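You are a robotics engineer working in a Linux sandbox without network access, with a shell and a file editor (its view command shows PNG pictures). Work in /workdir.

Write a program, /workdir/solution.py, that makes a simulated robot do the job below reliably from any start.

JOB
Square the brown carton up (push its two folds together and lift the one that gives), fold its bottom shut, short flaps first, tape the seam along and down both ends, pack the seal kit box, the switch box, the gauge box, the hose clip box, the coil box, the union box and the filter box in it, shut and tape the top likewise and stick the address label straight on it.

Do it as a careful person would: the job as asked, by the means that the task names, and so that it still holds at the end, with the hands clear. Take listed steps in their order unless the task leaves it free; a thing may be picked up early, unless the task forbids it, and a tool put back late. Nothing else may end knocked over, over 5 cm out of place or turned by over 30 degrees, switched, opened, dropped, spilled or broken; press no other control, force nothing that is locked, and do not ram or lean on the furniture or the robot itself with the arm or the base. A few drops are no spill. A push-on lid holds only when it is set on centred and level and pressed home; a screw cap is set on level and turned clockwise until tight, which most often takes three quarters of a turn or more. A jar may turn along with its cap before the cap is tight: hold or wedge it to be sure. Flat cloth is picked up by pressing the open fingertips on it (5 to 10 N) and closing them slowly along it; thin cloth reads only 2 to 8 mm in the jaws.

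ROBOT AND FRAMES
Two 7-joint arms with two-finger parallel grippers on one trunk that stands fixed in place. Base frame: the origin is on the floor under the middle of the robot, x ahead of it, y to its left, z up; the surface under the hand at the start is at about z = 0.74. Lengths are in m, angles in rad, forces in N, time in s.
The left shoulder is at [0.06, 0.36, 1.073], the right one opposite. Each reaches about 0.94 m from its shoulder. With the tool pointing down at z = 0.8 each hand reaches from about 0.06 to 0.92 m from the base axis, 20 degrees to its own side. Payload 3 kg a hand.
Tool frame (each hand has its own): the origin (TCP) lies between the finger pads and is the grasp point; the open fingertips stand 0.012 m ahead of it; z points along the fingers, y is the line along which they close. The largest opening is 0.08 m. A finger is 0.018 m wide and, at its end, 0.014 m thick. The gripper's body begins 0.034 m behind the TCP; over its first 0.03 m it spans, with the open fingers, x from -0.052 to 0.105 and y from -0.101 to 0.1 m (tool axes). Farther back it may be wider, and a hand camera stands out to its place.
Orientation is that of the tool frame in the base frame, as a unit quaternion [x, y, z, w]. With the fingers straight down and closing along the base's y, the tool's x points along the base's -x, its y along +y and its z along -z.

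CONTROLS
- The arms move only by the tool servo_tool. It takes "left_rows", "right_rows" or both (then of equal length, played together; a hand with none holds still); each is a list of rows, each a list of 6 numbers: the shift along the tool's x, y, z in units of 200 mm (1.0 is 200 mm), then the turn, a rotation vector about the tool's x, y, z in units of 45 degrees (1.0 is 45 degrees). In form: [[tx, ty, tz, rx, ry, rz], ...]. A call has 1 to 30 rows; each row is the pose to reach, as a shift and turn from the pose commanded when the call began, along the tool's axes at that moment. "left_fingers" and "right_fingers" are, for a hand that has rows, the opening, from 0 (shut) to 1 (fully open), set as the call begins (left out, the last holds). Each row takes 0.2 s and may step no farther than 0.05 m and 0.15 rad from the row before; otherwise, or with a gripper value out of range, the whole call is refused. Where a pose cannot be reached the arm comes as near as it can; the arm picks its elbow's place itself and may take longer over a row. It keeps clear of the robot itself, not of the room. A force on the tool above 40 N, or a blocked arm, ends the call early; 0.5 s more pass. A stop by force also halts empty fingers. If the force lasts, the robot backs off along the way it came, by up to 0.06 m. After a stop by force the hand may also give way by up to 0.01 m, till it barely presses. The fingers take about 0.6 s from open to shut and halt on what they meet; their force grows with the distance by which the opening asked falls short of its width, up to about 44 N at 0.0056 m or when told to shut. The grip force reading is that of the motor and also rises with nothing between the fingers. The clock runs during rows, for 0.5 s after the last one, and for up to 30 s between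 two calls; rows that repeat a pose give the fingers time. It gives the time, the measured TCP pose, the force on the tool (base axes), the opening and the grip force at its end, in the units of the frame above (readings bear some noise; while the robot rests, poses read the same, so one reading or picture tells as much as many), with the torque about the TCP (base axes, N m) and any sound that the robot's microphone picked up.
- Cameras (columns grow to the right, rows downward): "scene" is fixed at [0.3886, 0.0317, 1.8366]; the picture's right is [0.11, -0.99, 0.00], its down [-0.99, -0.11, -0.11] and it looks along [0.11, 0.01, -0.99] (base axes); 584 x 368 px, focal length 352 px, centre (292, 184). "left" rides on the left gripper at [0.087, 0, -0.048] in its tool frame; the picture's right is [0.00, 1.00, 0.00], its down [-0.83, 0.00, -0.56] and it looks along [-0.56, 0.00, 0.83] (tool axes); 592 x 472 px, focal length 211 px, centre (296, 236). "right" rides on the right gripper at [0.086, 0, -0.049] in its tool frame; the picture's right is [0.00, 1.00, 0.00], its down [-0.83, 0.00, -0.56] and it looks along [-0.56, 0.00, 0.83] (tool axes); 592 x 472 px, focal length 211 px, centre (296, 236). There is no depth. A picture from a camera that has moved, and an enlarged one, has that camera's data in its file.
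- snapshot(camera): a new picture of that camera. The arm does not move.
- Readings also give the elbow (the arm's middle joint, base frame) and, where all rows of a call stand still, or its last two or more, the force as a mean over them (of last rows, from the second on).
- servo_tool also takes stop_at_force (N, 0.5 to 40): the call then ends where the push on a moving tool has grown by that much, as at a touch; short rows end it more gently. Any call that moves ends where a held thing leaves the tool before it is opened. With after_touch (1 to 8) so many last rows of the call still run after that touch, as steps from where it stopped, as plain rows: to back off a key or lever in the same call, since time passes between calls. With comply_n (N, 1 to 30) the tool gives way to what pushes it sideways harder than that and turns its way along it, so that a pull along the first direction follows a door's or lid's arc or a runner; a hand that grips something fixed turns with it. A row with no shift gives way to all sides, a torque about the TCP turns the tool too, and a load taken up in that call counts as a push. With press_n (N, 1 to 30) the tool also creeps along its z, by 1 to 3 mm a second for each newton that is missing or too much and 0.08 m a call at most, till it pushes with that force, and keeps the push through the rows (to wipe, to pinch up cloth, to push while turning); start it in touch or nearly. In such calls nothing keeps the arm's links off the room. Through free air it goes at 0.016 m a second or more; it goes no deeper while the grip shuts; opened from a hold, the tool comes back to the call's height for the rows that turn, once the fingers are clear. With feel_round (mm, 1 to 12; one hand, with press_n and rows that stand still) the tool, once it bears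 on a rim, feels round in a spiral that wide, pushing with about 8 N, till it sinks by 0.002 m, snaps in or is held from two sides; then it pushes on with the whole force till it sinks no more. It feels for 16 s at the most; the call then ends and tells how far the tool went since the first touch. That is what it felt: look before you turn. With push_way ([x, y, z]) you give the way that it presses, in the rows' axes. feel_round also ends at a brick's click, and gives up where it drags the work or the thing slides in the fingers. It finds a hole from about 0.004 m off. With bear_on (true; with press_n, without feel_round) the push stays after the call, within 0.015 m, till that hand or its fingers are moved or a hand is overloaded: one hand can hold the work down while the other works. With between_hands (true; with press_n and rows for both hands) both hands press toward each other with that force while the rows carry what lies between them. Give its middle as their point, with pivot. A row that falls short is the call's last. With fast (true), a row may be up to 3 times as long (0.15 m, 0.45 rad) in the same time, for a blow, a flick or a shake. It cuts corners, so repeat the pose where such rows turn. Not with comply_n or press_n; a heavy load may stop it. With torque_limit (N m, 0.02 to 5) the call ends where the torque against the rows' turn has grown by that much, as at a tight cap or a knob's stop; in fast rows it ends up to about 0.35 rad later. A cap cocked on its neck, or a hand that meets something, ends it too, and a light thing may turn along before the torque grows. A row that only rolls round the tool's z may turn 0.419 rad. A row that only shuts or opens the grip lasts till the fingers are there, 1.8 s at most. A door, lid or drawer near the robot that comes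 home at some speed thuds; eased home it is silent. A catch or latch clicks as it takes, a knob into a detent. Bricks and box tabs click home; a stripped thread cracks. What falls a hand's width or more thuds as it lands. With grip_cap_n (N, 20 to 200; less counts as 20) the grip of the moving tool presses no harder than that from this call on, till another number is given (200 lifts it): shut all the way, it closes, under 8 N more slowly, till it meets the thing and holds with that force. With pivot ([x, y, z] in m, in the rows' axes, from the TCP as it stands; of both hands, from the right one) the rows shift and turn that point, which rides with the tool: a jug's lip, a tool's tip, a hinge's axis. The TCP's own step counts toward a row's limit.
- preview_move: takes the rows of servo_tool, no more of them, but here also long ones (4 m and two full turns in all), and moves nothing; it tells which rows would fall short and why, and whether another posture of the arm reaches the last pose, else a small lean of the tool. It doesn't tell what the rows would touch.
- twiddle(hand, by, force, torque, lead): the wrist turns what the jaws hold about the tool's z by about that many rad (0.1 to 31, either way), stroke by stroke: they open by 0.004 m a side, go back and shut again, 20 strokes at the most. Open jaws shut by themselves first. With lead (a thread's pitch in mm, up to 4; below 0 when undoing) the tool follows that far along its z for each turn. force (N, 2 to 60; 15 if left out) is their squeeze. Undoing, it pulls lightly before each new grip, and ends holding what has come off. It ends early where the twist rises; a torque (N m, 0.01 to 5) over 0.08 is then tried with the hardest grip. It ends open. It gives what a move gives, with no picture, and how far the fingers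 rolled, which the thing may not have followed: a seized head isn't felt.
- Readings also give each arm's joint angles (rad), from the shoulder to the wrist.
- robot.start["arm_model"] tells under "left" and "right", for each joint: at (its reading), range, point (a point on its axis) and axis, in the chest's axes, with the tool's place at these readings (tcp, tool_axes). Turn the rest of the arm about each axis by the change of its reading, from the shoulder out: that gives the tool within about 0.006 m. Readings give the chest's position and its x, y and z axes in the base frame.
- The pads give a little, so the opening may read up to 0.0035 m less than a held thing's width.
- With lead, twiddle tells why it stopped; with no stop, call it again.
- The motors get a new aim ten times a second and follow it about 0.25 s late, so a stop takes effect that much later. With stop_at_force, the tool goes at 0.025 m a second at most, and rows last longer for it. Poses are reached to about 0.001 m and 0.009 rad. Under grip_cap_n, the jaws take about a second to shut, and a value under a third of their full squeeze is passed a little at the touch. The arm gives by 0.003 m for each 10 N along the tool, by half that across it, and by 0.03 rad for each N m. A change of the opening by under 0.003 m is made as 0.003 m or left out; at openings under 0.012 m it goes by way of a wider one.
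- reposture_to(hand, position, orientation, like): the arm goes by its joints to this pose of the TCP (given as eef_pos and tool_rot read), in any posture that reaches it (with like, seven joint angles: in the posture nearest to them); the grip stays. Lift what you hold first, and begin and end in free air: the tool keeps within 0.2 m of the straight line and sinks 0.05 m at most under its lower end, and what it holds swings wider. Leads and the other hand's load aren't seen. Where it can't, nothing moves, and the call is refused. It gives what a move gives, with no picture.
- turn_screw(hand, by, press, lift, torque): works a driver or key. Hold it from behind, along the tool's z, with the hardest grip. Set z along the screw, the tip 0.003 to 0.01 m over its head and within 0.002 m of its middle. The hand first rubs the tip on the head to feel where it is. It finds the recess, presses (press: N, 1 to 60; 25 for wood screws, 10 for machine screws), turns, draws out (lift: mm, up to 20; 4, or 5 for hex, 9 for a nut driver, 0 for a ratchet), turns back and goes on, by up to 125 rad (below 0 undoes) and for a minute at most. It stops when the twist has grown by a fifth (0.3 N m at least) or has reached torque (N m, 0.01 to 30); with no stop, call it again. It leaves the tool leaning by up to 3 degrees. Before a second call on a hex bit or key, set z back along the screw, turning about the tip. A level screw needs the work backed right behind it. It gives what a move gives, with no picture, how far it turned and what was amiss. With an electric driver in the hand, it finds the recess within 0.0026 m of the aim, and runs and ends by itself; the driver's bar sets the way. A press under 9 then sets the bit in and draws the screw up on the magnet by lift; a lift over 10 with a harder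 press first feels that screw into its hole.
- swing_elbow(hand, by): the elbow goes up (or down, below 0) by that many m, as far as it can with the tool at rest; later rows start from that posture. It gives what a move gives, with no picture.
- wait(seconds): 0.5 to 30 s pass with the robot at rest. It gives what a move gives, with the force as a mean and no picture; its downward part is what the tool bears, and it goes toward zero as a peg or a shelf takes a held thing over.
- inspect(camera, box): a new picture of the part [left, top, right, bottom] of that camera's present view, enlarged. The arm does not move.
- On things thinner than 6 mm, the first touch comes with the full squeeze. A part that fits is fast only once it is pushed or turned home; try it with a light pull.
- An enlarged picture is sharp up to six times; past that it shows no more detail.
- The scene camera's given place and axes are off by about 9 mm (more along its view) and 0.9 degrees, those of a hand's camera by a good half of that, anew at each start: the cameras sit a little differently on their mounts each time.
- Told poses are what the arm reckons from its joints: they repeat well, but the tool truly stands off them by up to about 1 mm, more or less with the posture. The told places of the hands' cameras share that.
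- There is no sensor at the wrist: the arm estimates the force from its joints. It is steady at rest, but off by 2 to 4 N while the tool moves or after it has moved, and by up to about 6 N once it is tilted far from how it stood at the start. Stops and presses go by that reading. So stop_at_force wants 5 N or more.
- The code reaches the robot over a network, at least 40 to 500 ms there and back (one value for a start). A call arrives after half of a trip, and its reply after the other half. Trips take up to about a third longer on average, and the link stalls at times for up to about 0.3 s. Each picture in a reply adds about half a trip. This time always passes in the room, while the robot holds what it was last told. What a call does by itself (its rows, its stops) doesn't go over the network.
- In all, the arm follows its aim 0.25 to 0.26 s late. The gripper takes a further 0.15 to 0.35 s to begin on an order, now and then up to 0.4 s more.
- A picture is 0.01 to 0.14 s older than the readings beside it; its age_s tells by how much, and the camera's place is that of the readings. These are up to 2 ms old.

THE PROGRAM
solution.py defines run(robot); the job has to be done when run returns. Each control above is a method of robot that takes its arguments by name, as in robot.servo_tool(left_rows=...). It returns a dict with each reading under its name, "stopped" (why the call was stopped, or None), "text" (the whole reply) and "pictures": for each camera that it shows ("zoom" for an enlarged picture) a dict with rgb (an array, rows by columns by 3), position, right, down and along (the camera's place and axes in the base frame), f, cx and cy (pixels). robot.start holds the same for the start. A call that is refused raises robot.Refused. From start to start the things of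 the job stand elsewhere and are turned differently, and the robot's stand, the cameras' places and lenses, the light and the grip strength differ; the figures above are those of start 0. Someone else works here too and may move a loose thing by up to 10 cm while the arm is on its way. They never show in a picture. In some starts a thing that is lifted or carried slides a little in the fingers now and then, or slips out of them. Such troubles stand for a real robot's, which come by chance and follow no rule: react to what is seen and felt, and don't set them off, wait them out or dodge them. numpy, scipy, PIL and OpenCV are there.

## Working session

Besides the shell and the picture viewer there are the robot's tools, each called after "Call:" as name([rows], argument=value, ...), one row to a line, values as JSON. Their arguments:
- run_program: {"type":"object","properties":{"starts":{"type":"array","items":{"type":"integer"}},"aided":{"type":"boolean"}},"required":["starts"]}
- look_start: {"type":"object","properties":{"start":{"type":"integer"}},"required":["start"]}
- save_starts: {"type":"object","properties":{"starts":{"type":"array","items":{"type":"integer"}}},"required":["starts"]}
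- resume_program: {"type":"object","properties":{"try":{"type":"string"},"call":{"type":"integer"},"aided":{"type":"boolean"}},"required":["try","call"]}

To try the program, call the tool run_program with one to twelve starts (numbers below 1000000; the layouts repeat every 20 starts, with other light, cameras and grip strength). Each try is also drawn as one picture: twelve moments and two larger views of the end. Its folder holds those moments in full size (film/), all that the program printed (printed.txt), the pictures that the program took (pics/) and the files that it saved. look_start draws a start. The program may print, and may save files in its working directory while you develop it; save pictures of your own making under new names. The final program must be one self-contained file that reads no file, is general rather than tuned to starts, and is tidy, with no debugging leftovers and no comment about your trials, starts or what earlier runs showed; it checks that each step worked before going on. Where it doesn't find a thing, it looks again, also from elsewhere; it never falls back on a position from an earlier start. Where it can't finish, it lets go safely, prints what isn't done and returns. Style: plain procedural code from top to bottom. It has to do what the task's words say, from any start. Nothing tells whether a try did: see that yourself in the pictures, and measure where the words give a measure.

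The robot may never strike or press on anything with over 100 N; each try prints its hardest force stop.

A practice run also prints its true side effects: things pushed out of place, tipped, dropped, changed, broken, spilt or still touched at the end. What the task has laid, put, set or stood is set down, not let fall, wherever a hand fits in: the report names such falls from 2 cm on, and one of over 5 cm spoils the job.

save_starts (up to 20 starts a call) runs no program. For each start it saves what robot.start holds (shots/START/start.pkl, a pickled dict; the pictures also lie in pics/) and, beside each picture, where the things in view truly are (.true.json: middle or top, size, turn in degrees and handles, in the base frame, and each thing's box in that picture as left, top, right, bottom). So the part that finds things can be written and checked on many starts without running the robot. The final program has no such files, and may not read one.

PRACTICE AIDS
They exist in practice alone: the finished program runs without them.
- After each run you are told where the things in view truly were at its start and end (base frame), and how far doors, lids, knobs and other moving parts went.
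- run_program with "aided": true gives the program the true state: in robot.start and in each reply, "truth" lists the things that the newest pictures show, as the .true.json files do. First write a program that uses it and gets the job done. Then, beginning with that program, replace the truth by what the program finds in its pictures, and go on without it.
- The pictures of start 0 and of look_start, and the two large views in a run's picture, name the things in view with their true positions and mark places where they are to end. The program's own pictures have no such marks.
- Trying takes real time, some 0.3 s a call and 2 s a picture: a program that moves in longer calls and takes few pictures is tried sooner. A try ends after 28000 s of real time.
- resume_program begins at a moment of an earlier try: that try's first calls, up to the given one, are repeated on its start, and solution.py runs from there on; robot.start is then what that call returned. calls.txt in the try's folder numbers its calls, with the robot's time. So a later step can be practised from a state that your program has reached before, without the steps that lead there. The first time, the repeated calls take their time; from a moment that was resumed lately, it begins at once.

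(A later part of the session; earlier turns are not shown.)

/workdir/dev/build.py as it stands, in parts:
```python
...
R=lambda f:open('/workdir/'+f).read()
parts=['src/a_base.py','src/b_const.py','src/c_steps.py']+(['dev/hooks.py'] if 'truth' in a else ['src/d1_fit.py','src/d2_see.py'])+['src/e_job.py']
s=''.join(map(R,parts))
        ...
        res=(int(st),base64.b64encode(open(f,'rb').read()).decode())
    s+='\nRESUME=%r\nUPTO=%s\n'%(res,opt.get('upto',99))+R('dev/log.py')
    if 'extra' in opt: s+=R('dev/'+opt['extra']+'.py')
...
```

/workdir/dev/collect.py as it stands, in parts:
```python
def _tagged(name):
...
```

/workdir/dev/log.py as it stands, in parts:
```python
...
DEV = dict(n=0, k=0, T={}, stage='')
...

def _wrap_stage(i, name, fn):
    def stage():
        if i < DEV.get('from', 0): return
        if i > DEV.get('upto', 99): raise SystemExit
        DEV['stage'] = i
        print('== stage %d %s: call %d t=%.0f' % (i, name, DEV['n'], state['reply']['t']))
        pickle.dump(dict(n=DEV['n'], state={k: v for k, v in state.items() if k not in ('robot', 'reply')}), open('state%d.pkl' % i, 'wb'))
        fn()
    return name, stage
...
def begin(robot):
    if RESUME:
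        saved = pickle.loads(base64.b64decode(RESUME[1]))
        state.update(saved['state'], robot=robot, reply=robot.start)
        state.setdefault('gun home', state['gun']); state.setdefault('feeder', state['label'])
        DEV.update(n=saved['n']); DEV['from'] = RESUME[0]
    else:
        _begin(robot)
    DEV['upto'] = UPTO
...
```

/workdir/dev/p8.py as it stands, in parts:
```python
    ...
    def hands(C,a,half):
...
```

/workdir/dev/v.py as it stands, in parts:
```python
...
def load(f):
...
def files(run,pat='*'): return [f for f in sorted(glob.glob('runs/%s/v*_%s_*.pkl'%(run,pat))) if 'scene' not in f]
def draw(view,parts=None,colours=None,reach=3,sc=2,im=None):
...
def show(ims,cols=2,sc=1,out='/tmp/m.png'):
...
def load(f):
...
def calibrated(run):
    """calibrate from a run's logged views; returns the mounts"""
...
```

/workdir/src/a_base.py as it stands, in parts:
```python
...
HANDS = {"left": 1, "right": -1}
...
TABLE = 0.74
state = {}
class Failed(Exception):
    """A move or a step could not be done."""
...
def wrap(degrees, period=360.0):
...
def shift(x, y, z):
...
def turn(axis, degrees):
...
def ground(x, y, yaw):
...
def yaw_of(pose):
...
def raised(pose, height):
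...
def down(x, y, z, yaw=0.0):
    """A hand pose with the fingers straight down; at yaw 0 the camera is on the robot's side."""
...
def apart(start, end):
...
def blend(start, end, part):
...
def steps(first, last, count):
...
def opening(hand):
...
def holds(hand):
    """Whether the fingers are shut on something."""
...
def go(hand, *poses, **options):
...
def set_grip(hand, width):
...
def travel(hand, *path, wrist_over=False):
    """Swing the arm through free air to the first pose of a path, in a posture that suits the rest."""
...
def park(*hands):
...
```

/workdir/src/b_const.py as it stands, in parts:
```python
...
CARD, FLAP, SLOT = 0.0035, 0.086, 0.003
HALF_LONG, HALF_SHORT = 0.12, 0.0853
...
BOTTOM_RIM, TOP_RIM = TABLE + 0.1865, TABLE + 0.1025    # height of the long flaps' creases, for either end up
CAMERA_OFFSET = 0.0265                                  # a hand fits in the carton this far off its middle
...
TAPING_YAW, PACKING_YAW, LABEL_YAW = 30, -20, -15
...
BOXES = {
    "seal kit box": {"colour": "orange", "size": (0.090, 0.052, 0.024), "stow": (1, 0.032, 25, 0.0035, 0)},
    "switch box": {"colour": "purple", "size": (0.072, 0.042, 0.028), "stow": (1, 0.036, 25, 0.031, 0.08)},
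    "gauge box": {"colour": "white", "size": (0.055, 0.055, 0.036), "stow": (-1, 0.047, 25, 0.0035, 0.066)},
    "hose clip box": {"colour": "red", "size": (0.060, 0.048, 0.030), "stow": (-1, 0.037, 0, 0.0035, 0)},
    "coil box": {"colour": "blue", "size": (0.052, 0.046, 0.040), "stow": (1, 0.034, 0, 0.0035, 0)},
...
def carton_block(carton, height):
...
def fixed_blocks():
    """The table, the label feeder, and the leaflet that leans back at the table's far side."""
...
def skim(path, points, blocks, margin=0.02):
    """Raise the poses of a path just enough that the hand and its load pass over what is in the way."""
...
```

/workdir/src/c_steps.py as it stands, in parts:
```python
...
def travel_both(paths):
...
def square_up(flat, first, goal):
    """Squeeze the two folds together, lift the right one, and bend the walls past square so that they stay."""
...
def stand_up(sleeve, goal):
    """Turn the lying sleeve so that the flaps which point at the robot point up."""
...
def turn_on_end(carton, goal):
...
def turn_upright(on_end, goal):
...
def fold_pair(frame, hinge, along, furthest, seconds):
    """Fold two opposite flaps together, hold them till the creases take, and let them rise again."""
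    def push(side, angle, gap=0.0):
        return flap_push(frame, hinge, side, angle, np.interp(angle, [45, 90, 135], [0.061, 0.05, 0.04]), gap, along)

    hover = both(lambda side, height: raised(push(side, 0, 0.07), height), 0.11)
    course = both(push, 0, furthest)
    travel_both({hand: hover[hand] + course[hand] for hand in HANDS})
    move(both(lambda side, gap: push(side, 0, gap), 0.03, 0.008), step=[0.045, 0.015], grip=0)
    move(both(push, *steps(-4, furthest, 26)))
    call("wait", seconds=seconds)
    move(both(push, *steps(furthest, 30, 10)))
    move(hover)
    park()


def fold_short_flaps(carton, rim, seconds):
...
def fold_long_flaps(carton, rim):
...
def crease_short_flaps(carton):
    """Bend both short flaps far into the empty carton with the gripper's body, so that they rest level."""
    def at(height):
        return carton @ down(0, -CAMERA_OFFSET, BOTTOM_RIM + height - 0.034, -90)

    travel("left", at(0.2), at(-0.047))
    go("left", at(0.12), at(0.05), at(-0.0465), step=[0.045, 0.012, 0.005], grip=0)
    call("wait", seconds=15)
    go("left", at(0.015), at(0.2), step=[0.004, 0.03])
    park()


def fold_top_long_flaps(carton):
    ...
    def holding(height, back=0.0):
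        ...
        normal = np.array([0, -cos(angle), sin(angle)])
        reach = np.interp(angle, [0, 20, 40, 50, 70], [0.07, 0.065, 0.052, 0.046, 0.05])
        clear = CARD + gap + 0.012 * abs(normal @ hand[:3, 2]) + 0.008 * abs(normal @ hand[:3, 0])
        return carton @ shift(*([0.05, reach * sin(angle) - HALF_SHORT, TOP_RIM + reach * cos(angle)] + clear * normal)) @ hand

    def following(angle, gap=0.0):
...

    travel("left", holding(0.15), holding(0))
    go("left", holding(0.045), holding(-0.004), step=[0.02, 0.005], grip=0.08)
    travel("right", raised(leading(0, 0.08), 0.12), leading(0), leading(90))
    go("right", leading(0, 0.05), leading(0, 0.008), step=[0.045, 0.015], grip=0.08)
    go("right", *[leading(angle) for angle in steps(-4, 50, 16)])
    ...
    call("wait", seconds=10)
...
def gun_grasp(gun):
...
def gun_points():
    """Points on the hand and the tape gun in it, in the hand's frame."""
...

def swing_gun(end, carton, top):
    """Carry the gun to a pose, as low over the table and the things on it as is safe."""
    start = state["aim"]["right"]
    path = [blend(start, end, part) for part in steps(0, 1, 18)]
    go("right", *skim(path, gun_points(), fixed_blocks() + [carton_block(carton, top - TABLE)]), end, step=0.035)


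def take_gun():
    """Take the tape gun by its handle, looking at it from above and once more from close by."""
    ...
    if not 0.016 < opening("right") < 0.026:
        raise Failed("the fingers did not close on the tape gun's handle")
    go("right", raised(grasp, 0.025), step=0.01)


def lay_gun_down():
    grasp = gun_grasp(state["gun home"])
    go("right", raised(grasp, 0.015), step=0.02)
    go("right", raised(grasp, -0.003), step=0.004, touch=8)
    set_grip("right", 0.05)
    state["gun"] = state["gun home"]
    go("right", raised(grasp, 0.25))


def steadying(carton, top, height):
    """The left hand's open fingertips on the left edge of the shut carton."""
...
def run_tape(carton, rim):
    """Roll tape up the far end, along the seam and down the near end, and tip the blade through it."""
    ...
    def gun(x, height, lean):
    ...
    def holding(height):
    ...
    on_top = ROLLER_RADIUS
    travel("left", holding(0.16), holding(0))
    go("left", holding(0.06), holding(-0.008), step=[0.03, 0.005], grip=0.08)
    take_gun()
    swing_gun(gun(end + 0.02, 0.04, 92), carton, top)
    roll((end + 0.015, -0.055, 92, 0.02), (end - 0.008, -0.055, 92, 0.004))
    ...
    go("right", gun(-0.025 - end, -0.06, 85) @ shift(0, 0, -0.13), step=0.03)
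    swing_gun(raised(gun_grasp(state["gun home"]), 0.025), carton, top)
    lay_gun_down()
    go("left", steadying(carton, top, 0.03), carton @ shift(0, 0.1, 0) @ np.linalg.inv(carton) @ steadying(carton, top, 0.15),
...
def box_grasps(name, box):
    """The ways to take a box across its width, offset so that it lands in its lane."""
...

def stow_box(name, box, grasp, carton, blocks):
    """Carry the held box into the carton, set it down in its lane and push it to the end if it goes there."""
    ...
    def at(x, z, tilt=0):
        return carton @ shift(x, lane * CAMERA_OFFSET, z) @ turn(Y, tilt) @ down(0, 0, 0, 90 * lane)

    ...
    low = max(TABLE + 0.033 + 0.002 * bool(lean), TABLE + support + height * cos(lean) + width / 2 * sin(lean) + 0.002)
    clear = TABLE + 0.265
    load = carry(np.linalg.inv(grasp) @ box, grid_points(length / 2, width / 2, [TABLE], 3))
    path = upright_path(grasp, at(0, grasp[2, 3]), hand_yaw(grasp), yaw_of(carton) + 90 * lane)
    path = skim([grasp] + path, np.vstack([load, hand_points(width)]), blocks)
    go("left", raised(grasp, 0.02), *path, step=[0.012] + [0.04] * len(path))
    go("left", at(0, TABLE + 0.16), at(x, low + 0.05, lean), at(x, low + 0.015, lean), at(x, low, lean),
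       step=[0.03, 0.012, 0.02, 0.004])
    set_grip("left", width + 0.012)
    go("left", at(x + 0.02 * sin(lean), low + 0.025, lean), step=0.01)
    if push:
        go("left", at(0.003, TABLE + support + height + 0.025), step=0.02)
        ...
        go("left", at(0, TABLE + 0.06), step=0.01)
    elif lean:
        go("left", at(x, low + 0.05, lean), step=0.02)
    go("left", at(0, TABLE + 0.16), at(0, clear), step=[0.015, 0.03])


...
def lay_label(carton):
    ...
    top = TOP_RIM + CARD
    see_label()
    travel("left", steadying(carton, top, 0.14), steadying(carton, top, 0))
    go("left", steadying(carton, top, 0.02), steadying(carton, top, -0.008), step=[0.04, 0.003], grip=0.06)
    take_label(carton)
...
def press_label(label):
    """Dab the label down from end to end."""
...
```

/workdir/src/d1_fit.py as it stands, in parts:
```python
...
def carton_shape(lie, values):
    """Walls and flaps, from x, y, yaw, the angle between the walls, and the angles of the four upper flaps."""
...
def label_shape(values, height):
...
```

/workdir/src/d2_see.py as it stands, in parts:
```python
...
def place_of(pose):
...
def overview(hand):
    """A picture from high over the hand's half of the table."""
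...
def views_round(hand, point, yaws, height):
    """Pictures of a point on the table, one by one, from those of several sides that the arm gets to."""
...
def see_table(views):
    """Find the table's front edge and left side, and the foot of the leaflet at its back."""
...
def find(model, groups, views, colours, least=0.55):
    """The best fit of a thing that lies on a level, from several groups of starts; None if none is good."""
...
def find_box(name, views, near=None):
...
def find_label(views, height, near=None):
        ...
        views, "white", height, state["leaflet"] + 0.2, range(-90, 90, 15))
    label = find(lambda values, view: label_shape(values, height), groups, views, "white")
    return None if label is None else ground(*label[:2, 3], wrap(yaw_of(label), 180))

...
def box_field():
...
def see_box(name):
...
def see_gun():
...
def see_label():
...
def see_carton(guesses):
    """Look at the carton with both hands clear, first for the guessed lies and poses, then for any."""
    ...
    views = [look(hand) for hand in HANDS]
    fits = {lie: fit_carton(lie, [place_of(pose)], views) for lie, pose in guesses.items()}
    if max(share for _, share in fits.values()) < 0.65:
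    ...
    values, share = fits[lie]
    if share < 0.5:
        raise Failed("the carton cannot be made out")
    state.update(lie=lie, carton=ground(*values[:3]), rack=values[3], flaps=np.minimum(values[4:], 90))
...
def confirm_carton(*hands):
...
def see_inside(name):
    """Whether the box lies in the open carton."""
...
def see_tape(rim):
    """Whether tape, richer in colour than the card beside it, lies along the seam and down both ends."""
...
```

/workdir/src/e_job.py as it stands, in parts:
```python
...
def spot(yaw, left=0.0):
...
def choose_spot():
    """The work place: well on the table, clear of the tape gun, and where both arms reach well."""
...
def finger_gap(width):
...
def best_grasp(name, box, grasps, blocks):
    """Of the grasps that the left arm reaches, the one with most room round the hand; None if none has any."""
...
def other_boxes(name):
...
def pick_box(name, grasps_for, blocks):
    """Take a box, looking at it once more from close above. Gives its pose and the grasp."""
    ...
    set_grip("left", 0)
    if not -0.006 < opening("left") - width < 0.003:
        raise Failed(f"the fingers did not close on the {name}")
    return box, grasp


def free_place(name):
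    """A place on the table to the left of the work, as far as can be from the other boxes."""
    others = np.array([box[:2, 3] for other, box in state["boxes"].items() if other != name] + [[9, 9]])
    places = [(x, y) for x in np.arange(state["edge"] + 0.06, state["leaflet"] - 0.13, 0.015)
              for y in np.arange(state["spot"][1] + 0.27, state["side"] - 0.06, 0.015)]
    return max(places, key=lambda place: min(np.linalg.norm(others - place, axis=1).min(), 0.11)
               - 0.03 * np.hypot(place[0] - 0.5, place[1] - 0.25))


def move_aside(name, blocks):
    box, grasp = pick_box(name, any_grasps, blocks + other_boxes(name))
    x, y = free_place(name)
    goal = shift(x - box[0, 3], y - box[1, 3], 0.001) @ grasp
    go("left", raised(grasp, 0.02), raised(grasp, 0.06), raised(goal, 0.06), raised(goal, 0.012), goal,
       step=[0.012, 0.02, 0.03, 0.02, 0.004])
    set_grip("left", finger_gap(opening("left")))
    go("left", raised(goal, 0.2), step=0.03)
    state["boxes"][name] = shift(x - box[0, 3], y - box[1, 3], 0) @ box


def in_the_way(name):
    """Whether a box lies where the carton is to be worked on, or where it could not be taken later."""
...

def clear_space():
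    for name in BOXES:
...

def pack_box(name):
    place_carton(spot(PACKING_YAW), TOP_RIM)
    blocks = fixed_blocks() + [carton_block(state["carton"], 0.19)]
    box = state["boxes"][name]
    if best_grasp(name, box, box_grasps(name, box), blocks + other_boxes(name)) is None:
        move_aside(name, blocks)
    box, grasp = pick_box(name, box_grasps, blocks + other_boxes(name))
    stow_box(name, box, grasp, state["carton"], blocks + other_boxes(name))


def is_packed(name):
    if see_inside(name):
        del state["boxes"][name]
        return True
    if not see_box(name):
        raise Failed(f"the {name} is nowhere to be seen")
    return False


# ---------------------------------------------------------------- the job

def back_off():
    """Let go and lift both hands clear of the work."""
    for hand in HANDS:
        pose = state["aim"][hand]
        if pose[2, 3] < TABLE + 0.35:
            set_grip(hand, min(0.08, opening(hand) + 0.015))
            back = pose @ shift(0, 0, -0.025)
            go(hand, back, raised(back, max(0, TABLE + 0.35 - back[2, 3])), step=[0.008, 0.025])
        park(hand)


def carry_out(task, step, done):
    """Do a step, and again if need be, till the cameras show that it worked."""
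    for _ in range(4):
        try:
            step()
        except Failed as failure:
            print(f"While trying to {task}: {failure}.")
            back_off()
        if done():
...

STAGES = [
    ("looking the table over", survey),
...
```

```bash
cd /workdir && python3 - <<'EOF'
import re
p='src/e_job.py'; s=open(p).read()
old=s[s.index('def clear_space():'):]
new='''def pack_box(name):
    place_carton(spot(PACKING_YAW), TOP_RIM)
    blocks = fixed_blocks() + [carton_block(state["carton"], 0.19)]
    box = state["boxes"][name]
    if best_grasp(name, box, box_grasps(name, box), blocks + other_boxes(name)) is None:
        move_aside(name, blocks)
    box, grasp = pick_box(name, box_grasps, blocks + other_boxes(name))
    stow_box(name, box, grasp, blocks + other_boxes(name))


def is_packed(name):
    if see_inside(name):
        del state["boxes"][name]
        return True
    see_box(name)
    return False


def is_aside(name):
    see_box(name)
    return not in_the_way(name)


# ---------------------------------------------------------------- trying and checking

def withdraw(hand):
    """Let go and lift the hand clear of the work."""
    pose = state["aim"][hand]
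    if pose[2, 3] < TABLE + 0.33:
        set_grip(hand, min(0.08, opening(hand) + 0.015))
        back = pose @ shift(0, 0, -0.025)
        go(hand, back, raised(back, max(0, TABLE + 0.33 - back[2, 3])), step=[0.008, 0.025])
    park(hand)


def back_off():
    """Put down what the hands hold, and bring them to their waiting places."""
    if holds("right") and "gun home" in state:
        with suppress(Failed):
            go("right", raised(state["aim"]["right"], 0.03), step=0.01)
            lay_gun_down()
    if holds("left") and "box home" in state:
        with suppress(Failed):
            return_box()
    for hand in ("right", "left"):
        with suppress(Failed):
            withdraw(hand)


def carry_out(task, step, done):
    """Do a step, and again if need be, till the cameras show that it worked."""
    for _ in range(5):
        try:
            step()
        except Failed as failure:
            print(f"While trying to {task}: {failure}.")
            back_off()
        if done():
            return
    raise Failed(f"could not {task}")


def stands_at(goal):
    carton = state["carton"]
    return apart(carton, goal)[0] < 0.025 and abs(wrap(yaw_of(carton) - yaw_of(goal), 180)) < 7


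def face_like(goal):
    """Of the standing carton's two frames, half a turn apart, take the one nearer to the goal."""
    if abs(wrap(yaw_of(goal) - yaw_of(state["carton"]))) > 90:
        state.update(carton=state["carton"] @ turn(Z, 180), flaps=state["flaps"][[1, 0, 3, 2]])
    return state["carton"]


def place_carton(goal, rim):
    """Bring the standing carton to a pose: by a long flap while they stand up, else between the hands."""
    def step():
        (swivel if max(state["flaps"][2:]) < 20 else shift_carton)(face_like(goal), goal, rim)

    if not stands_at(goal):
        carry_out("bring the carton into place", step, lambda: see_carton({state["lie"]: goal}) and stands_at(goal))
    return face_like(goal)


def work_at(task, goal, rim, action, done):
    """Do something to the standing carton at a given pose, and look at the outcome."""
    carry_out(task, lambda: action(place_carton(goal, rim)), lambda: see_carton({state["lie"]: state["carton"]}) and done())


# ---------------------------------------------------------------- the job

def survey():
    carry_out("find the flat carton", calibrate, lambda: "carton" in state)
    views = [overview(hand) for hand in HANDS]
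    see_table(views)
    views = [views[0], *views_round("left", box_field(), (-90,), 0.36)]
    for name in BOXES:
        state["boxes"][name] = find_box(name, views)
        if state["boxes"][name] is None:
            see_box(name)
    see_gun()
    see_label()
    choose_spot()


def clear_space():
    for name in BOXES:
        if in_the_way(name):
            carry_out(f"move the {name} aside", lambda: move_aside(name, fixed_blocks()), lambda: is_aside(name))


def square_carton():
    carry_out("square the carton up", lambda: square_up(state["carton"], min(state["rack"], 78), spot(0)),
              lambda: see_carton({"lying": spot(0)}) and abs(state["rack"] - 90) < 8)


def stand_carton():
    carry_out("stand the carton bottom up", lambda: stand_up(state["carton"], spot(0)),
              lambda: see_carton({"bottom up": spot(90), "lying": spot(0)}) == "bottom up")


def shut_bottom():
    def fold_long(carton):
        if max(state["flaps"][2:]) < 20:
            crease_short_flaps(carton)
        fold_long_flaps(carton, BOTTOM_RIM)

    work_at("fold the short bottom flaps", spot(90), BOTTOM_RIM,
            lambda carton: fold_short_flaps(carton, BOTTOM_RIM, 3), lambda: min(state["flaps"][:2]) > 30)
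    work_at("fold the long bottom flaps", spot(TAPING_YAW), BOTTOM_RIM, fold_long, lambda: min(state["flaps"][2:]) > 30)


def tape_seam(end, goal, rim):
    work_at(f"tape the {end}", goal, rim, lambda carton: run_tape(carton, rim),
            lambda: min(state["flaps"][2:]) > 75 and see_tape(rim))
    if "gun home" in state:
        carry_out("put the tape gun back", lambda: (take_gun(), lay_gun_down(), park()), lambda: "gun home" not in state)


def tape_bottom():
    tape_seam("bottom", spot(TAPING_YAW), BOTTOM_RIM)


def turn_over():
    carry_out("tip the carton on its end", lambda: turn_on_end(place_carton(spot(0), BOTTOM_RIM), spot(0)),
              lambda: see_carton({"on end": spot(0), "bottom up": spot(0)}) == "on end")
    carry_out("stand the carton upright", lambda: turn_upright(state["carton"], spot(PACKING_YAW)),
              lambda: see_carton({"upright": spot(PACKING_YAW), "on end": spot(0)}) == "upright")


def pack_boxes():
    for name in BOXES:
        carry_out(f"pack the {name}", lambda: pack_box(name), lambda: is_packed(name))


def top_spot(yaw):
    return ground(state["spot"][0], -0.07, yaw)


def shut_top():
    work_at("fold the short top flaps", top_spot(-90), TOP_RIM,
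            lambda carton: fold_short_flaps(carton, TOP_RIM, 15), lambda: min(state["flaps"][:2]) > 30)
    work_at("fold the long top flaps", top_spot(TAPING_YAW), TOP_RIM, fold_top_long_flaps,
            lambda: min(state["flaps"][2:]) > 30)


def tape_top():
    tape_seam("top", top_spot(TAPING_YAW), TOP_RIM)


def stick_label():
    work_at("stick the label on", top_spot(LABEL_YAW), TOP_RIM, lay_label, see_label_on_carton)
    work_at("press the label down", state["carton"], TOP_RIM, lambda _: press_label(state["label"]), see_label_on_carton)


'''+s[s.index('STAGES = ['):]
s=s.replace(old,new)
s=s.replace('''    if not -0.006 < opening("left") - width < 0.003:
        raise Failed(f"the fingers did not close on the {name}")
    return box, grasp
''','''    if not -0.006 < opening("left") - width < 0.003:
        raise Failed(f"the fingers did not close on the {name}")
    state["box home"] = grasp
    return box, grasp


def set_box_down(goal):
    """Carry the held box low over the table, let go of it with the hand at a given pose, and rise."""
    start = state["aim"]["left"]
    height = max(start[2, 3] - goal[2, 3], 0.06)
    go("left", raised(start, goal[2, 3] + height - start[2, 3]), raised(goal, height), raised(goal, 0.012), raised(goal, 0.001),
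       step=[0.015, 0.03, 0.02, 0.004])
    set_grip("left", finger_gap(opening("left")))
    del state["box home"]
    go("left", raised(goal, 0.2), step=0.03)


def return_box():
    """Bring the held box back to where it was taken, by way of the middle if it is in the carton."""
    if in_carton(state["aim"]["left"]):
        leave_carton()
    set_box_down(state["box home"])
''')
s=s.replace('''    goal = shift(x - box[0, 3], y - box[1, 3], 0.001) @ grasp
    go("left", raised(grasp, 0.02), raised(grasp, 0.06), raised(goal, 0.06), raised(goal, 0.012), goal,
       step=[0.012, 0.02, 0.03, 0.02, 0.004])
    set_grip("left", finger_gap(opening("left")))
    go("left", raised(goal, 0.2), step=0.03)
    state["boxes"][name] = shift(x - box[0, 3], y - box[1, 3], 0) @ box
''','''    way = shift(x - box[0, 3], y - box[1, 3], 0)
    set_box_down(way @ grasp)
    state["boxes"][name] = way @ box
''')
s=s.replace('''    pose = state["aim"][hand]
    if pose[2, 3] < TABLE + 0.33:
        set_grip(hand, min(0.08, opening(hand) + 0.015))
''','''    pose = state["aim"][hand]
    if pose[2, 3] < TABLE + 0.33:
        set_grip(hand, min(0.08, opening(hand) + 0.015))
        if hand == "left" and in_carton(pose):
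            leave_carton()
            pose = state["aim"][hand]
''')
open(p,'w').write(s)

p='src/c_steps.py'; s=open(p).read()
s=s.replace('''    travel_both({hand: hover[hand] + course[hand] for hand in HANDS})
''','''    travel_both({hand: hover[hand] + course[hand] for hand in HANDS})
    confirm_carton(*HANDS)
''')
s=s.replace('''    travel("left", at(0.2), at(-0.047))
''','''    travel("left", at(0.2), at(-0.047))
    confirm_carton(*HANDS)
''')
s=s.replace('''    travel("left", holding(0.15), holding(0))
''','''    travel("left", holding(0.15), holding(0))
    confirm_carton(*HANDS)
''')
s=s.replace('''    travel("left", holding(0.16), holding(0))
''','''    travel("left", holding(0.16), holding(0))
    confirm_carton(*HANDS)
''')
s=s.replace('''        raise Failed("the fingers did not close on the tape gun's handle")
    go("right", raised(grasp, 0.025), step=0.01)


def lay_gun_down():
    grasp = gun_grasp(state["gun home"])
    go("right", raised(grasp, 0.015), step=0.02)
    go("right", raised(grasp, -0.003), step=0.004, touch=8)
    set_grip("right", 0.05)
    state["gun"] = state["gun home"]
''','''        raise Failed("the fingers did not close on the tape gun's handle")
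    state.setdefault("gun home", state["gun"])
    go("right", raised(grasp, 0.025), step=0.01)


def lay_gun_down():
    """Put the tape gun back where it was first taken."""
    grasp = gun_grasp(state["gun home"])
    swing_gun(raised(grasp, 0.025))
    go("right", raised(grasp, 0.015), step=0.02)
    go("right", raised(grasp, -0.003), step=0.004, touch=8)
    set_grip("right", 0.05)
    state["gun"] = state.pop("gun home")
''')
s=s.replace('''def swing_gun(end, carton, top):
    """Carry the gun to a pose, as low over the table and the things on it as is safe."""
    start = state["aim"]["right"]
    path = [blend(start, end, part) for part in steps(0, 1, 18)]
    go("right", *skim(path, gun_points(), fixed_blocks() + [carton_block(carton, top - TABLE)]), end, step=0.035)
''','''def swing_gun(end):
    """Carry the gun to a pose, as low over the table and the things on it as is safe."""
    path = [blend(state["aim"]["right"], end, part) for part in steps(0, 1, 18)]
    carton = carton_block(state["carton"], (TOP_RIM if state["lie"] == "upright" else BOTTOM_RIM) + CARD - TABLE)
    go("right", *skim(path, gun_points(), fixed_blocks() + [carton]), end, step=0.035)
''')
s=s.replace('swing_gun(gun(end + 0.02, 0.04, 92), carton, top)','swing_gun(gun(end + 0.02, 0.04, 92))')
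s=s.replace('''    swing_gun(raised(gun_grasp(state["gun home"]), 0.025), carton, top)
''','')
s=s.replace('''def stow_box(name, box, grasp, carton, blocks):''','''def in_carton(pose):
    local = (np.linalg.inv(state["carton"]) @ pose)[:3, 3]
    return state["lie"] == "upright" and (np.abs(local) < (HALF_LONG, HALF_SHORT, TOP_RIM + FLAP + 0.04)).all()


def leave_carton():
    """Lift the left hand out of the open carton, by way of its middle."""
    local = np.linalg.inv(state["carton"]) @ state["aim"]["left"]
    lane = np.sign(local[1, 3])
    middle = state["carton"] @ down(0, lane * CAMERA_OFFSET, TABLE + 0.16, 90 * lane)
    go("left", state["carton"] @ raised(local, max(0, TABLE + 0.085 - local[2, 3])), middle, raised(middle, 0.105),
       step=[0.015, 0.015, 0.03])


def stow_box(name, box, grasp, blocks):''')
s=s.replace("        return carton @ shift(x, lane * CAMERA_OFFSET, z) @ turn(Y, tilt) @ down(0, 0, 0, 90 * lane)",
"        return state[\"carton\"] @ shift(x, lane * CAMERA_OFFSET, z) @ turn(Y, tilt) @ down(0, 0, 0, 90 * lane)")
s=s.replace('''    clear = TABLE + 0.265
''','')
s=s.replace('yaw_of(carton) + 90 * lane)','yaw_of(state["carton"]) + 90 * lane)')
s=s.replace('''    go("left", raised(grasp, 0.02), *path, step=[0.012] + [0.04] * len(path))
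''','''    go("left", raised(grasp, 0.02), *path, step=[0.012] + [0.04] * len(path))
    confirm_carton("right")
''')
s=s.replace('''    set_grip("left", width + 0.012)
''','''    set_grip("left", width + 0.012)
    del state["box home"]
''')
s=s.replace('''    elif lean:
        go("left", at(x, low + 0.05, lean), step=0.02)
    go("left", at(0, TABLE + 0.16), at(0, clear), step=[0.015, 0.03])
''','''    leave_carton()
''')
s=s.replace('''    see_label()
    travel("left", steadying(carton, top, 0.14), steadying(carton, top, 0))
''','''    travel("right", state["feeder"] @ down(-0.08, 0, TABLE + 0.28))
    see_label()
    travel("left", steadying(carton, top, 0.14), steadying(carton, top, 0))
    confirm_carton("left")
''')
open(p,'w').write(s)

p='dev/log.py'; s=open(p).read()
s=s.replace("        state.setdefault('gun home', state['gun']); state.setdefault('feeder', state['label'])\n","")
s=s.replace("def _wrap_stage(",'''def _tagged(name, after=None):
    f = globals()[name]
    def g(*a, **k):
        old = DEV.get('tag'); DEV['tag'] = name.replace('_', '')
        try:
            r = f(*a, **k)
            if after: after(r, *a)
            return r
        finally: DEV['tag'] = old
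    globals()[name] = g
def _truth(name):
    return next((t for t in state['reply'].get('truth') or [] if t['name'] == name), None)
def _err(pose, name, period=90):
    t = DEV['T'].get(name)
    if t is None: return ''
    c = t['handles'][0] if 'gun' in name else t['centre']
    return 'err %s %.1f' % (np.round(1000 * (pose[:2, 3] - c[:2]), 1), wrap(yaw_of(pose) - t['yaw'], period))
def _carton_note(r, *a):
    print('    carton', r, np.array(place_of(state['carton'])), 'rack %.1f' % state['rack'], np.round(state['flaps']), 'share %.2f' % DEV['share'], _err(state['carton'], 'brown carton'))
_fit_carton = fit_carton
def fit_carton(lie, places, views):
    r = _fit_carton(lie, places, views); DEV['share'] = max(r[1], DEV['share'] if DEV.get('share_n') == DEV['n'] else 0); DEV['share_n'] = DEV['n']
    if len(places) > 1: print('      wide search', lie, '%.2f' % r[1])
    return r
_follow = follow_carton
def follow_carton(views):
    r = _follow(views); d = apart(r, state['carton'])
    if d[0] > 0.004 or d[1] > 0.03: print('      follow', DEV['n'], 'moved %.1f mm %.1f deg' % (1000 * d[0], np.degrees(d[1])))
    return r
_tagged('see_carton', _carton_note)
_tagged('confirm_box', lambda r, n: print('    ', n, np.array(place_of(r)), _err(r, n)))
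_tagged('confirm_gun', lambda r: print('     gun', np.array(place_of(state['gun'])), _err(state['gun'], 'blue tape gun', 360)))
_tagged('confirm_label', lambda r: print('     label', np.array(place_of(state['label'])), _err(state['label'], 'address label')))
_tagged('see_label_on_carton', lambda r: print('     label on carton', r, np.array(place_of(np.linalg.inv(state['carton']) @ state['label']))))
_tagged('see_tape', lambda r, rim: print('     tape', r))
_tagged('see_inside', lambda r, n: r or print('     not inside', n))
_tagged('choose_spot', lambda r: print('    table', state['edge'], state['side'], state['leaflet'], 'spot', state['spot']))
for _n in ('calibrate', 'see_box', 'see_gun', 'see_label', 'confirm_carton'): _tagged(_n)

def _wrap_stage(''')
s=s.replace("        DEV['stage'] = i\n","        DEV['stage'] = i; DEV['tag'] = 'stage'\n")
open(p,'w').write(s)
EOF
python3 dev/build.py && python3 /tmp/a.py
```

```text
37 lying 0.42  | bottom up 0.26  | on end 0.23  | upright 0.51  | 5.1s
52 lying 0.50  | bottom up 0.82 [  0.5   -0.15 -90.12  90.06   2.17  -1.48  -0.17  -3.14] | on end 0.30  | upright 0.48  | 4.0s
64 lying 0.46  | bottom up 0.86 [  0.5   -0.15 -90.36  89.29  64.98  90.     0.73  -3.1 ] | on end 0.24  | upright 0.60  | 4.2s
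76 lying 0.13  | bottom up 0.81 [ 0.5  -0.15 29.68 90.39 92.   52.8   0.16 -0.4 ] | on end 0.28  | upright 0.47  | 4.4s
93 lying 0.32  | bottom up 0.84 [  0.5   -0.15  30.19  88.82 100.    88.    51.3   54.26] | on end 0.30  | upright 0.71 [ 0.5  -0.15 30.22 88.74  0.49  0.34  1.53 -1.81] | 4.3s
125 lying 0.38  | bottom up 0.84 [ 0.5  -0.15 30.96 88.56 90.01 90.   88.31 88.4 ] | on end 0.26  | upright 0.83 [ 0.5  -0.15 30.82 88.72 -0.33  0.48  1.34  2.36] | 3.9s
140 lying 0.45  | bottom up 0.89 [ 0.5  -0.15  0.01 88.39 90.   90.   86.96 90.  ] | on end 0.18  | upright 0.83 [ 0.5  -0.15  0.01 88.36 -2.86  0.04  1.63  1.77] | 3.9s
155 lying 0.29  | bottom up 0.35  | on end 0.75 [ 0.5  -0.15 -1.26 91.9  -1.04 -4.42  0.19 -0.97] | upright 0.40  | 4.2s
170 lying 0.40  | bottom up 0.74 [  0.5   -0.15 -21.32  91.45  90.    90.    90.    90.  ] | on end 0.33  | upright 0.83 [  0.5   -0.15 -21.31  91.62  -0.88   0.75   0.07   2.36] | 3.9s
337 lying 0.33  | bottom up 0.85 [  0.5   -0.07 -90.28  91.23  90.    90.    90.    62.07] | on end 0.28  | upright 0.92 [  0.5   -0.07 -90.25  91.21  -0.63  -1.16  -0.54  -1.26] | 4.0s
349 lying 0.32  | bottom up 0.75 [  0.5   -0.07 -90.29  91.68  90.    90.    90.    90.  ] | on end 0.25  | upright 0.95 [  0.5   -0.07 -90.36  91.32  90.   110.     0.12  -0.88] | 4.5s
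361 lying 0.30  | bottom up 0.57  | on end 0.29  | upright 0.89 [  0.5   -0.07  30.2   91.2  110.    62.     0.03  -0.32] | 4.6s
378 lying 0.16  | bottom up 0.13  | on end 0.17  | upright 0.92 [ 0.5  -0.08 33.37 91.77 90.   88.   51.62 53.21] | 4.4s
6/v186_insideseal_left.pkl [2730, 0, 0, 0, 0, 0, 0]
v209_insideswitch_left.pkl [1252, 1824, 0, 0, 0, 0, 0]
/v232_insidegauge_left.pkl [1065, 2622, 1625, 0, 0, 0, 0]
6/v245_insidehose_left.pkl [0, 0, 0, 0, 0, 0, 0]
6/v264_insidehose_left.pkl [1308, 2711, 1635, 1203, 0, 0, 0]
6/v279_insidecoil_left.pkl [1139, 1688, 2971, 1939, 1125, 0, 0]
/v292_insideunion_left.pkl [0, 0, 0, 787, 175, 0, 0]
/v310_insideunion_left.pkl [1084, 1818, 2936, 1848, 0, 1049, 0]
v325_insidefilter_left.pkl [1114, 2659, 1634, 0, 0, 938, 1377]
```

```bash
cd /workdir && python3 /tmp/ev.py; cat dev/o.py dev/layouts.py
```

```text
20 q 0.50 carton [-0.3  0.8  0.1] mount [ 1.3  3.4 -1.1] [-3.   3.4  2.5] box max [1.5 1.2 0.8] mean [0.9 0.1 0.1] gun [0.6 1.3 0. ] label [-3.1  0.5  0.2] 4s
     shares 1.00/0.04 0.86/0.00 0.67/0.32 0.97/0.00 0.98/0.44 0.75/0.00 0.77/0.00 0.92/0.20 0.93/0.32
22 q 0.42 carton [ 0.2  0.6 -0. ] mount [ 5.7 -1.  -1.2] [-1.7  8.3  1.3] box max [1.5 2.9 2.9] mean [-0.4  0.6  0.4] gun [-0.3  1.6 -0.2] label [-4.   1.2  0.1] 3s
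     shares 0.89/0.00 0.87/0.00 0.67/0.54 0.97/0.00 0.88/0.25 0.98/0.00 0.98/0.00 0.86/0.85 1.00/0.00
27 q 0.66 carton [0.3 0.7 0. ] mount [1.7 3.7 3.8] [-1.3  0.6  3.2] box max [0.7 3.  1.4] mean [-0.4  1.5  0.5] gun [ 0.6  1.5 -0.3] label [-4.9  0.5 -0.1] 4s
     shares 0.75/0.00 0.81/0.00 0.81/0.40 0.91/0.00 0.87/0.52 0.75/0.00 0.98/0.00 0.69/0.68 1.00/0.36
29 q 0.41 carton [-1.1 -0.6 -0.5] mount [-3.8 -1.9 -1.6] [ 6.4 -7.2 -1.1] box max [1.6 1.6 1.1] mean [-1.  -0.7 -0.1] gun None label [-5.4  1.3  0.2] 5s
     shares 0.68/0.02 0.62/0.00 0.76/0.52 0.96/0.00 0.97/0.35 0.92/0.00 1.00/0.00 0.90/0.14 1.00/0.40
30 q 0.36 carton [-2.1  0.4  0.1] mount [ 5.1 -0.3 -2.7] [ 1.5 -1.6  2.1] box max [2.9 2.5 3.8] mean [-1.7 -1.4 -0.5] gun None label [-5.   0.7  0.3] 5s
     shares 0.79/0.00 0.88/0.00 0.59/0.05 0.96/0.00 0.89/0.00 0.83/0.00 1.00/0.00 0.91/0.14 1.00/0.31
32 q 0.51 carton [ 0.6  0.4 -0.2] mount [9.4 2.4 5. ] [-1.1  4.1 -5.6] box max [0.8 1.2 1. ] mean [-0.   0.1 -0.4] gun None label [-3.1  2.1 -0. ] 5s
     shares 0.91/0.00 0.84/0.00 0.69/0.69 0.94/0.00 0.91/0.55 0.90/0.00 0.90/0.00 0.94/0.94 1.00/0.35
34 q 0.40 carton [0.3 1.3 0.5] mount [-2.6 -4.7  3.4] [0.3 0.9 6.6] box max [1.  2.4 0.4] mean [-0.3  1.5 -0.1] gun [ 0.2  1.9 -0.2] label [-128.7 -506.8   13.2] 5s
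     shares 0.94/0.00 0.66/0.00 0.69/0.20 0.94/0.00 0.88/0.25 0.91/0.00 0.95/0.00 0.73/0.21 0.27/0.12
37 q 0.71 carton [-1.1  0.1  0.2] mount [0.6 6.2 3.3] [-1.6  1.4 -1.8] box max [1.  1.1 1.4] mean [-0.  -0.5  0.3] gun [ 0.4  1.  -0.2] label [-3.9  1.7 -0.2] 4s
     shares 0.69/0.00 0.86/0.00 0.84/0.40 0.92/0.00 0.89/0.88 0.93/0.00 0.96/0.00 0.74/0.74 0.96/0.56
39 q 0.39 carton [ 0.8 -0.4 -0. ] mount [ 2.3  3.6 -1.9] [-5.2 -0.7  6.1] box max [1.1 1.1 1.1] mean [ 0.5 -0.6 -0.3] gun None label [-481.9  506.7   -8.4] 5s
     shares 0.94/0.00 0.84/0.00 0.64/0.64 0.98/0.00 0.85/0.35 0.89/0.00 0.97/0.00 0.92/0.41 0.65/0.52
box rms [0.9 1.2 0.8] carton rms [0.9 0.7 0.3]
import pickle,types,time,sys,json,glob
for f in ('a_base','b_const','c_steps'): exec(open('/workdir/src/%s.py'%f).read())
exec(open('/workdir/dev/hooks.py').read()); exec(open('/workdir/src/e_job.py').read())
np.set_printoptions(precision=2,suppress=True,linewidth=170)
begin(types.SimpleNamespace(start=pickle.load(open('/workdir/shots/6/start.pkl','rb'))))
# kinematic dry run: follow every move with the local IK
Q={h:np.array(state['reply'][h+'_joint angles']) for h in HANDS}; LOW={}
def note(h,r,tag):
    if r<LOW.get(h,(9,))[0]: LOW[h]=(round(float(r),2),tag,Q[h].copy())
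def move(paths,step=0.045,grip=None,touch=None):
    for h,path in paths.items():
        for k,P in enumerate(path):
            a=state['aim'][h]; d,an=apart(a,P)
            for part in steps(0,1,1+int(max(d/0.06,an/0.25))):
                Q[h],r=solve_arm(h,blend(a,P,part),Q[h],5,0.1); note(h,r,tuple(np.round(P[:3,3],2).tolist()))
            state['aim'][h]=P
    return False
def travel(h,*path,wrist_over=False):
    r,q=plan_posture(h,path,wrist_over)
    if q is None: print('  NO POSTURE',h,path[0][:3,3]); return
    Q[h]=q; state['aim'][h]=path[0]
def call(*a,**k): pass
def pose_of(h): return state['aim'][h]
def confirm_carton(*h): pass
def rep(tag):
    print(tag,*['%s %s'%(h[0],v) for h,v in sorted(LOW.items())]); LOW.clear()
import json,glob,numpy as np,cv2
def things(k):
    T={}
    for f in glob.glob('shots/%d/pics/*.true.json'%k):
        for t in json.load(open(f))['things']: T[t['name']]=t
    return T
if __name__=='__main__':
  tiles=[]
  for k in range(20):
    T=things(k); im=np.full((300,440,3),255,np.uint8)
    P=lambda x,y:(int((0.6-y)*330),int((1.05-x)*330))
    def rect(c,s,yaw,col,fill=False):
        a=np.radians(yaw);u=np.array([np.cos(a),np.sin(a)]);v=np.array([-u[1],u[0]])
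        pts=np.array([P(*(np.array(c[:2])+i*u*s[0]/2+j*v*s[1]/2)) for i,j in[(1,1),(1,-1),(-1,-1),(-1,1)]])
        cv2.fillPoly(im,[pts],col) if fill else cv2.polylines(im,[pts],True,col,1)
    for x in np.arange(0.2,1.05,0.1): cv2.line(im,P(x,0.6),P(x,-0.75),(225,225,225) if abs(x-.5)>.01 else (150,150,150))
    for y in np.arange(-0.7,0.61,0.1): cv2.line(im,P(0.1,y),P(1.05,y),(225,225,225) if abs(y)>.01 else (150,150,150))
    c=T.get('brown carton')
    if c:
        a=np.radians(c['yaw']);u=np.array([np.cos(a),np.sin(a)])
        rect(np.array(c['centre'][:2])+0.085*u,[0.41,0.27],c['yaw'],(60,120,180))
    for n,t in T.items():
        if n.endswith('box'): rect(t['centre'],t['size'],t['yaw'],(0,140,0),True)
        if n in('address label','label feeder'): rect(t['centre'],t['size'],t['yaw'],(0,0,0))
        if 'gun' in n: rect(t['centre'],t['size'],t['yaw'],(200,0,0))
    cv2.putText(im,str(k),(5,20),0,0.7,(0,0,255),2); tiles.append(im)
    print(k,c and (c['centre'][:2],c['yaw']),[(n[:5],T[n]['centre'][:2],T[n]['yaw']) for n in ('address label','blue tape gun') if n in T],sum(n.endswith('box') for n in T),[n for n in T if not n.endswith('box') and 'carton' not in n and n not in('address label','blue tape gun','label feeder')])
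  cv2.imwrite('/tmp/m.png',np.vstack([np.hstack(tiles[i:i+4]) for i in range(0,20,4)]))
```

```bash
cd /workdir && cat > /tmp/b.py <<'EOF'
exec(open('/workdir/dev/v.py').read())
calibrated('065_start6'); np.set_printoptions(precision=3,suppress=True,linewidth=190)
F=files('065_start6','carton'); V=[load(F[0]),load(F[1])]
print(V[0]['T'].get('brown carton'))
v,q=fit_carton('lying',[(0.5,-0.147,0)],V); print(v,q)
ims=[draw(w,carton_shape('lying',v),'card',sc=1) for w in V]
x,y=0.5,-0.12; places=[(x+dx,y+dy,yaw) for dx in(-0.07,0,0.07) for dy in(-0.07,0,0.07) for yaw in range(-90,90,20)]
v,q=fit_carton('lying',places,V); print(v,q)
ims+=[draw(w,carton_shape('lying',v),'card',sc=1) for w in V]
show(ims)
EOF
python3 /tmp/b.py
```

```text
{'name': 'brown carton', 'centre': [0.499, -0.151, 0.742], 'size': [0.24, 0.101, 0.004], 'yaw': -91.0, 'tilt': 0, 'foot_top_z': [0.74, 0.743]}
[ 0.499 -0.153 -1.151 88.65  -0.323 -0.583  1.86  -3.42 ] 0.8222698072805139
[  0.485  -0.164 -91.255 102.434  -3.459  -3.119   3.291   3.56 ] 0.421875
```

View /tmp/m.png

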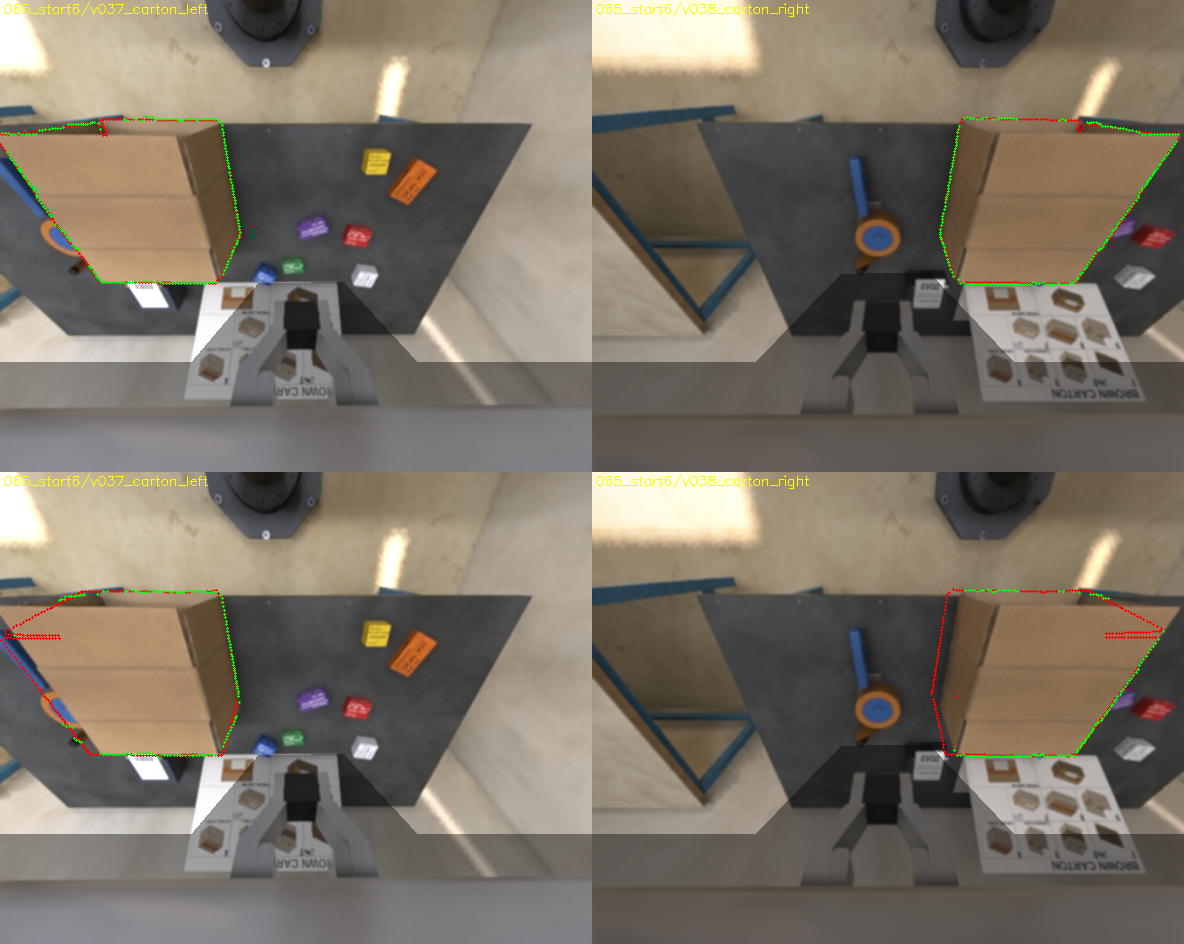

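```bash
cd /workdir && python3 - <<'EOF'
p='src/d2_see.py'; s=open(p).read()
old=s[s.index('    fits = {lie: fit_carton(lie, [place_of(pose)], views)'):s.index('    if share < 0.5:\n        raise Failed("the carton cannot')]
new='''    fits = [(*fit_carton(lie, [place_of(pose)], views), lie) for lie, pose in guesses.items()]
    if max(share for _, share, _ in fits) < 0.65:
        views += [overview(hand) for hand in HANDS]
        places = [state["carton"][:2, 3] + (x, y) for x in (-0.07, 0, 0.07) for y in (-0.07, 0, 0.07)]
        fits = [(*fit_carton(lie, [(*place, yaw_of(pose) + yaw) for place in places], views), lie)
                for lie, pose in guesses.items() for yaw in (0, 35, -35, 70, -70)]
        park()
    values, share, lie = max(fits, key=lambda fit: fit[1])
'''
s=s.replace(old,new)
s=s.replace('''    label = find(lambda values, view: label_shape(values, height), groups, views, "white")
''','''    label = find(lambda values, view: label_shape(values, height), groups, views, "white", 0.75)
''')
open(p,'w').write(s)
EOF
python3 dev/build.py extra=inhand
```

```text
(no output)
```

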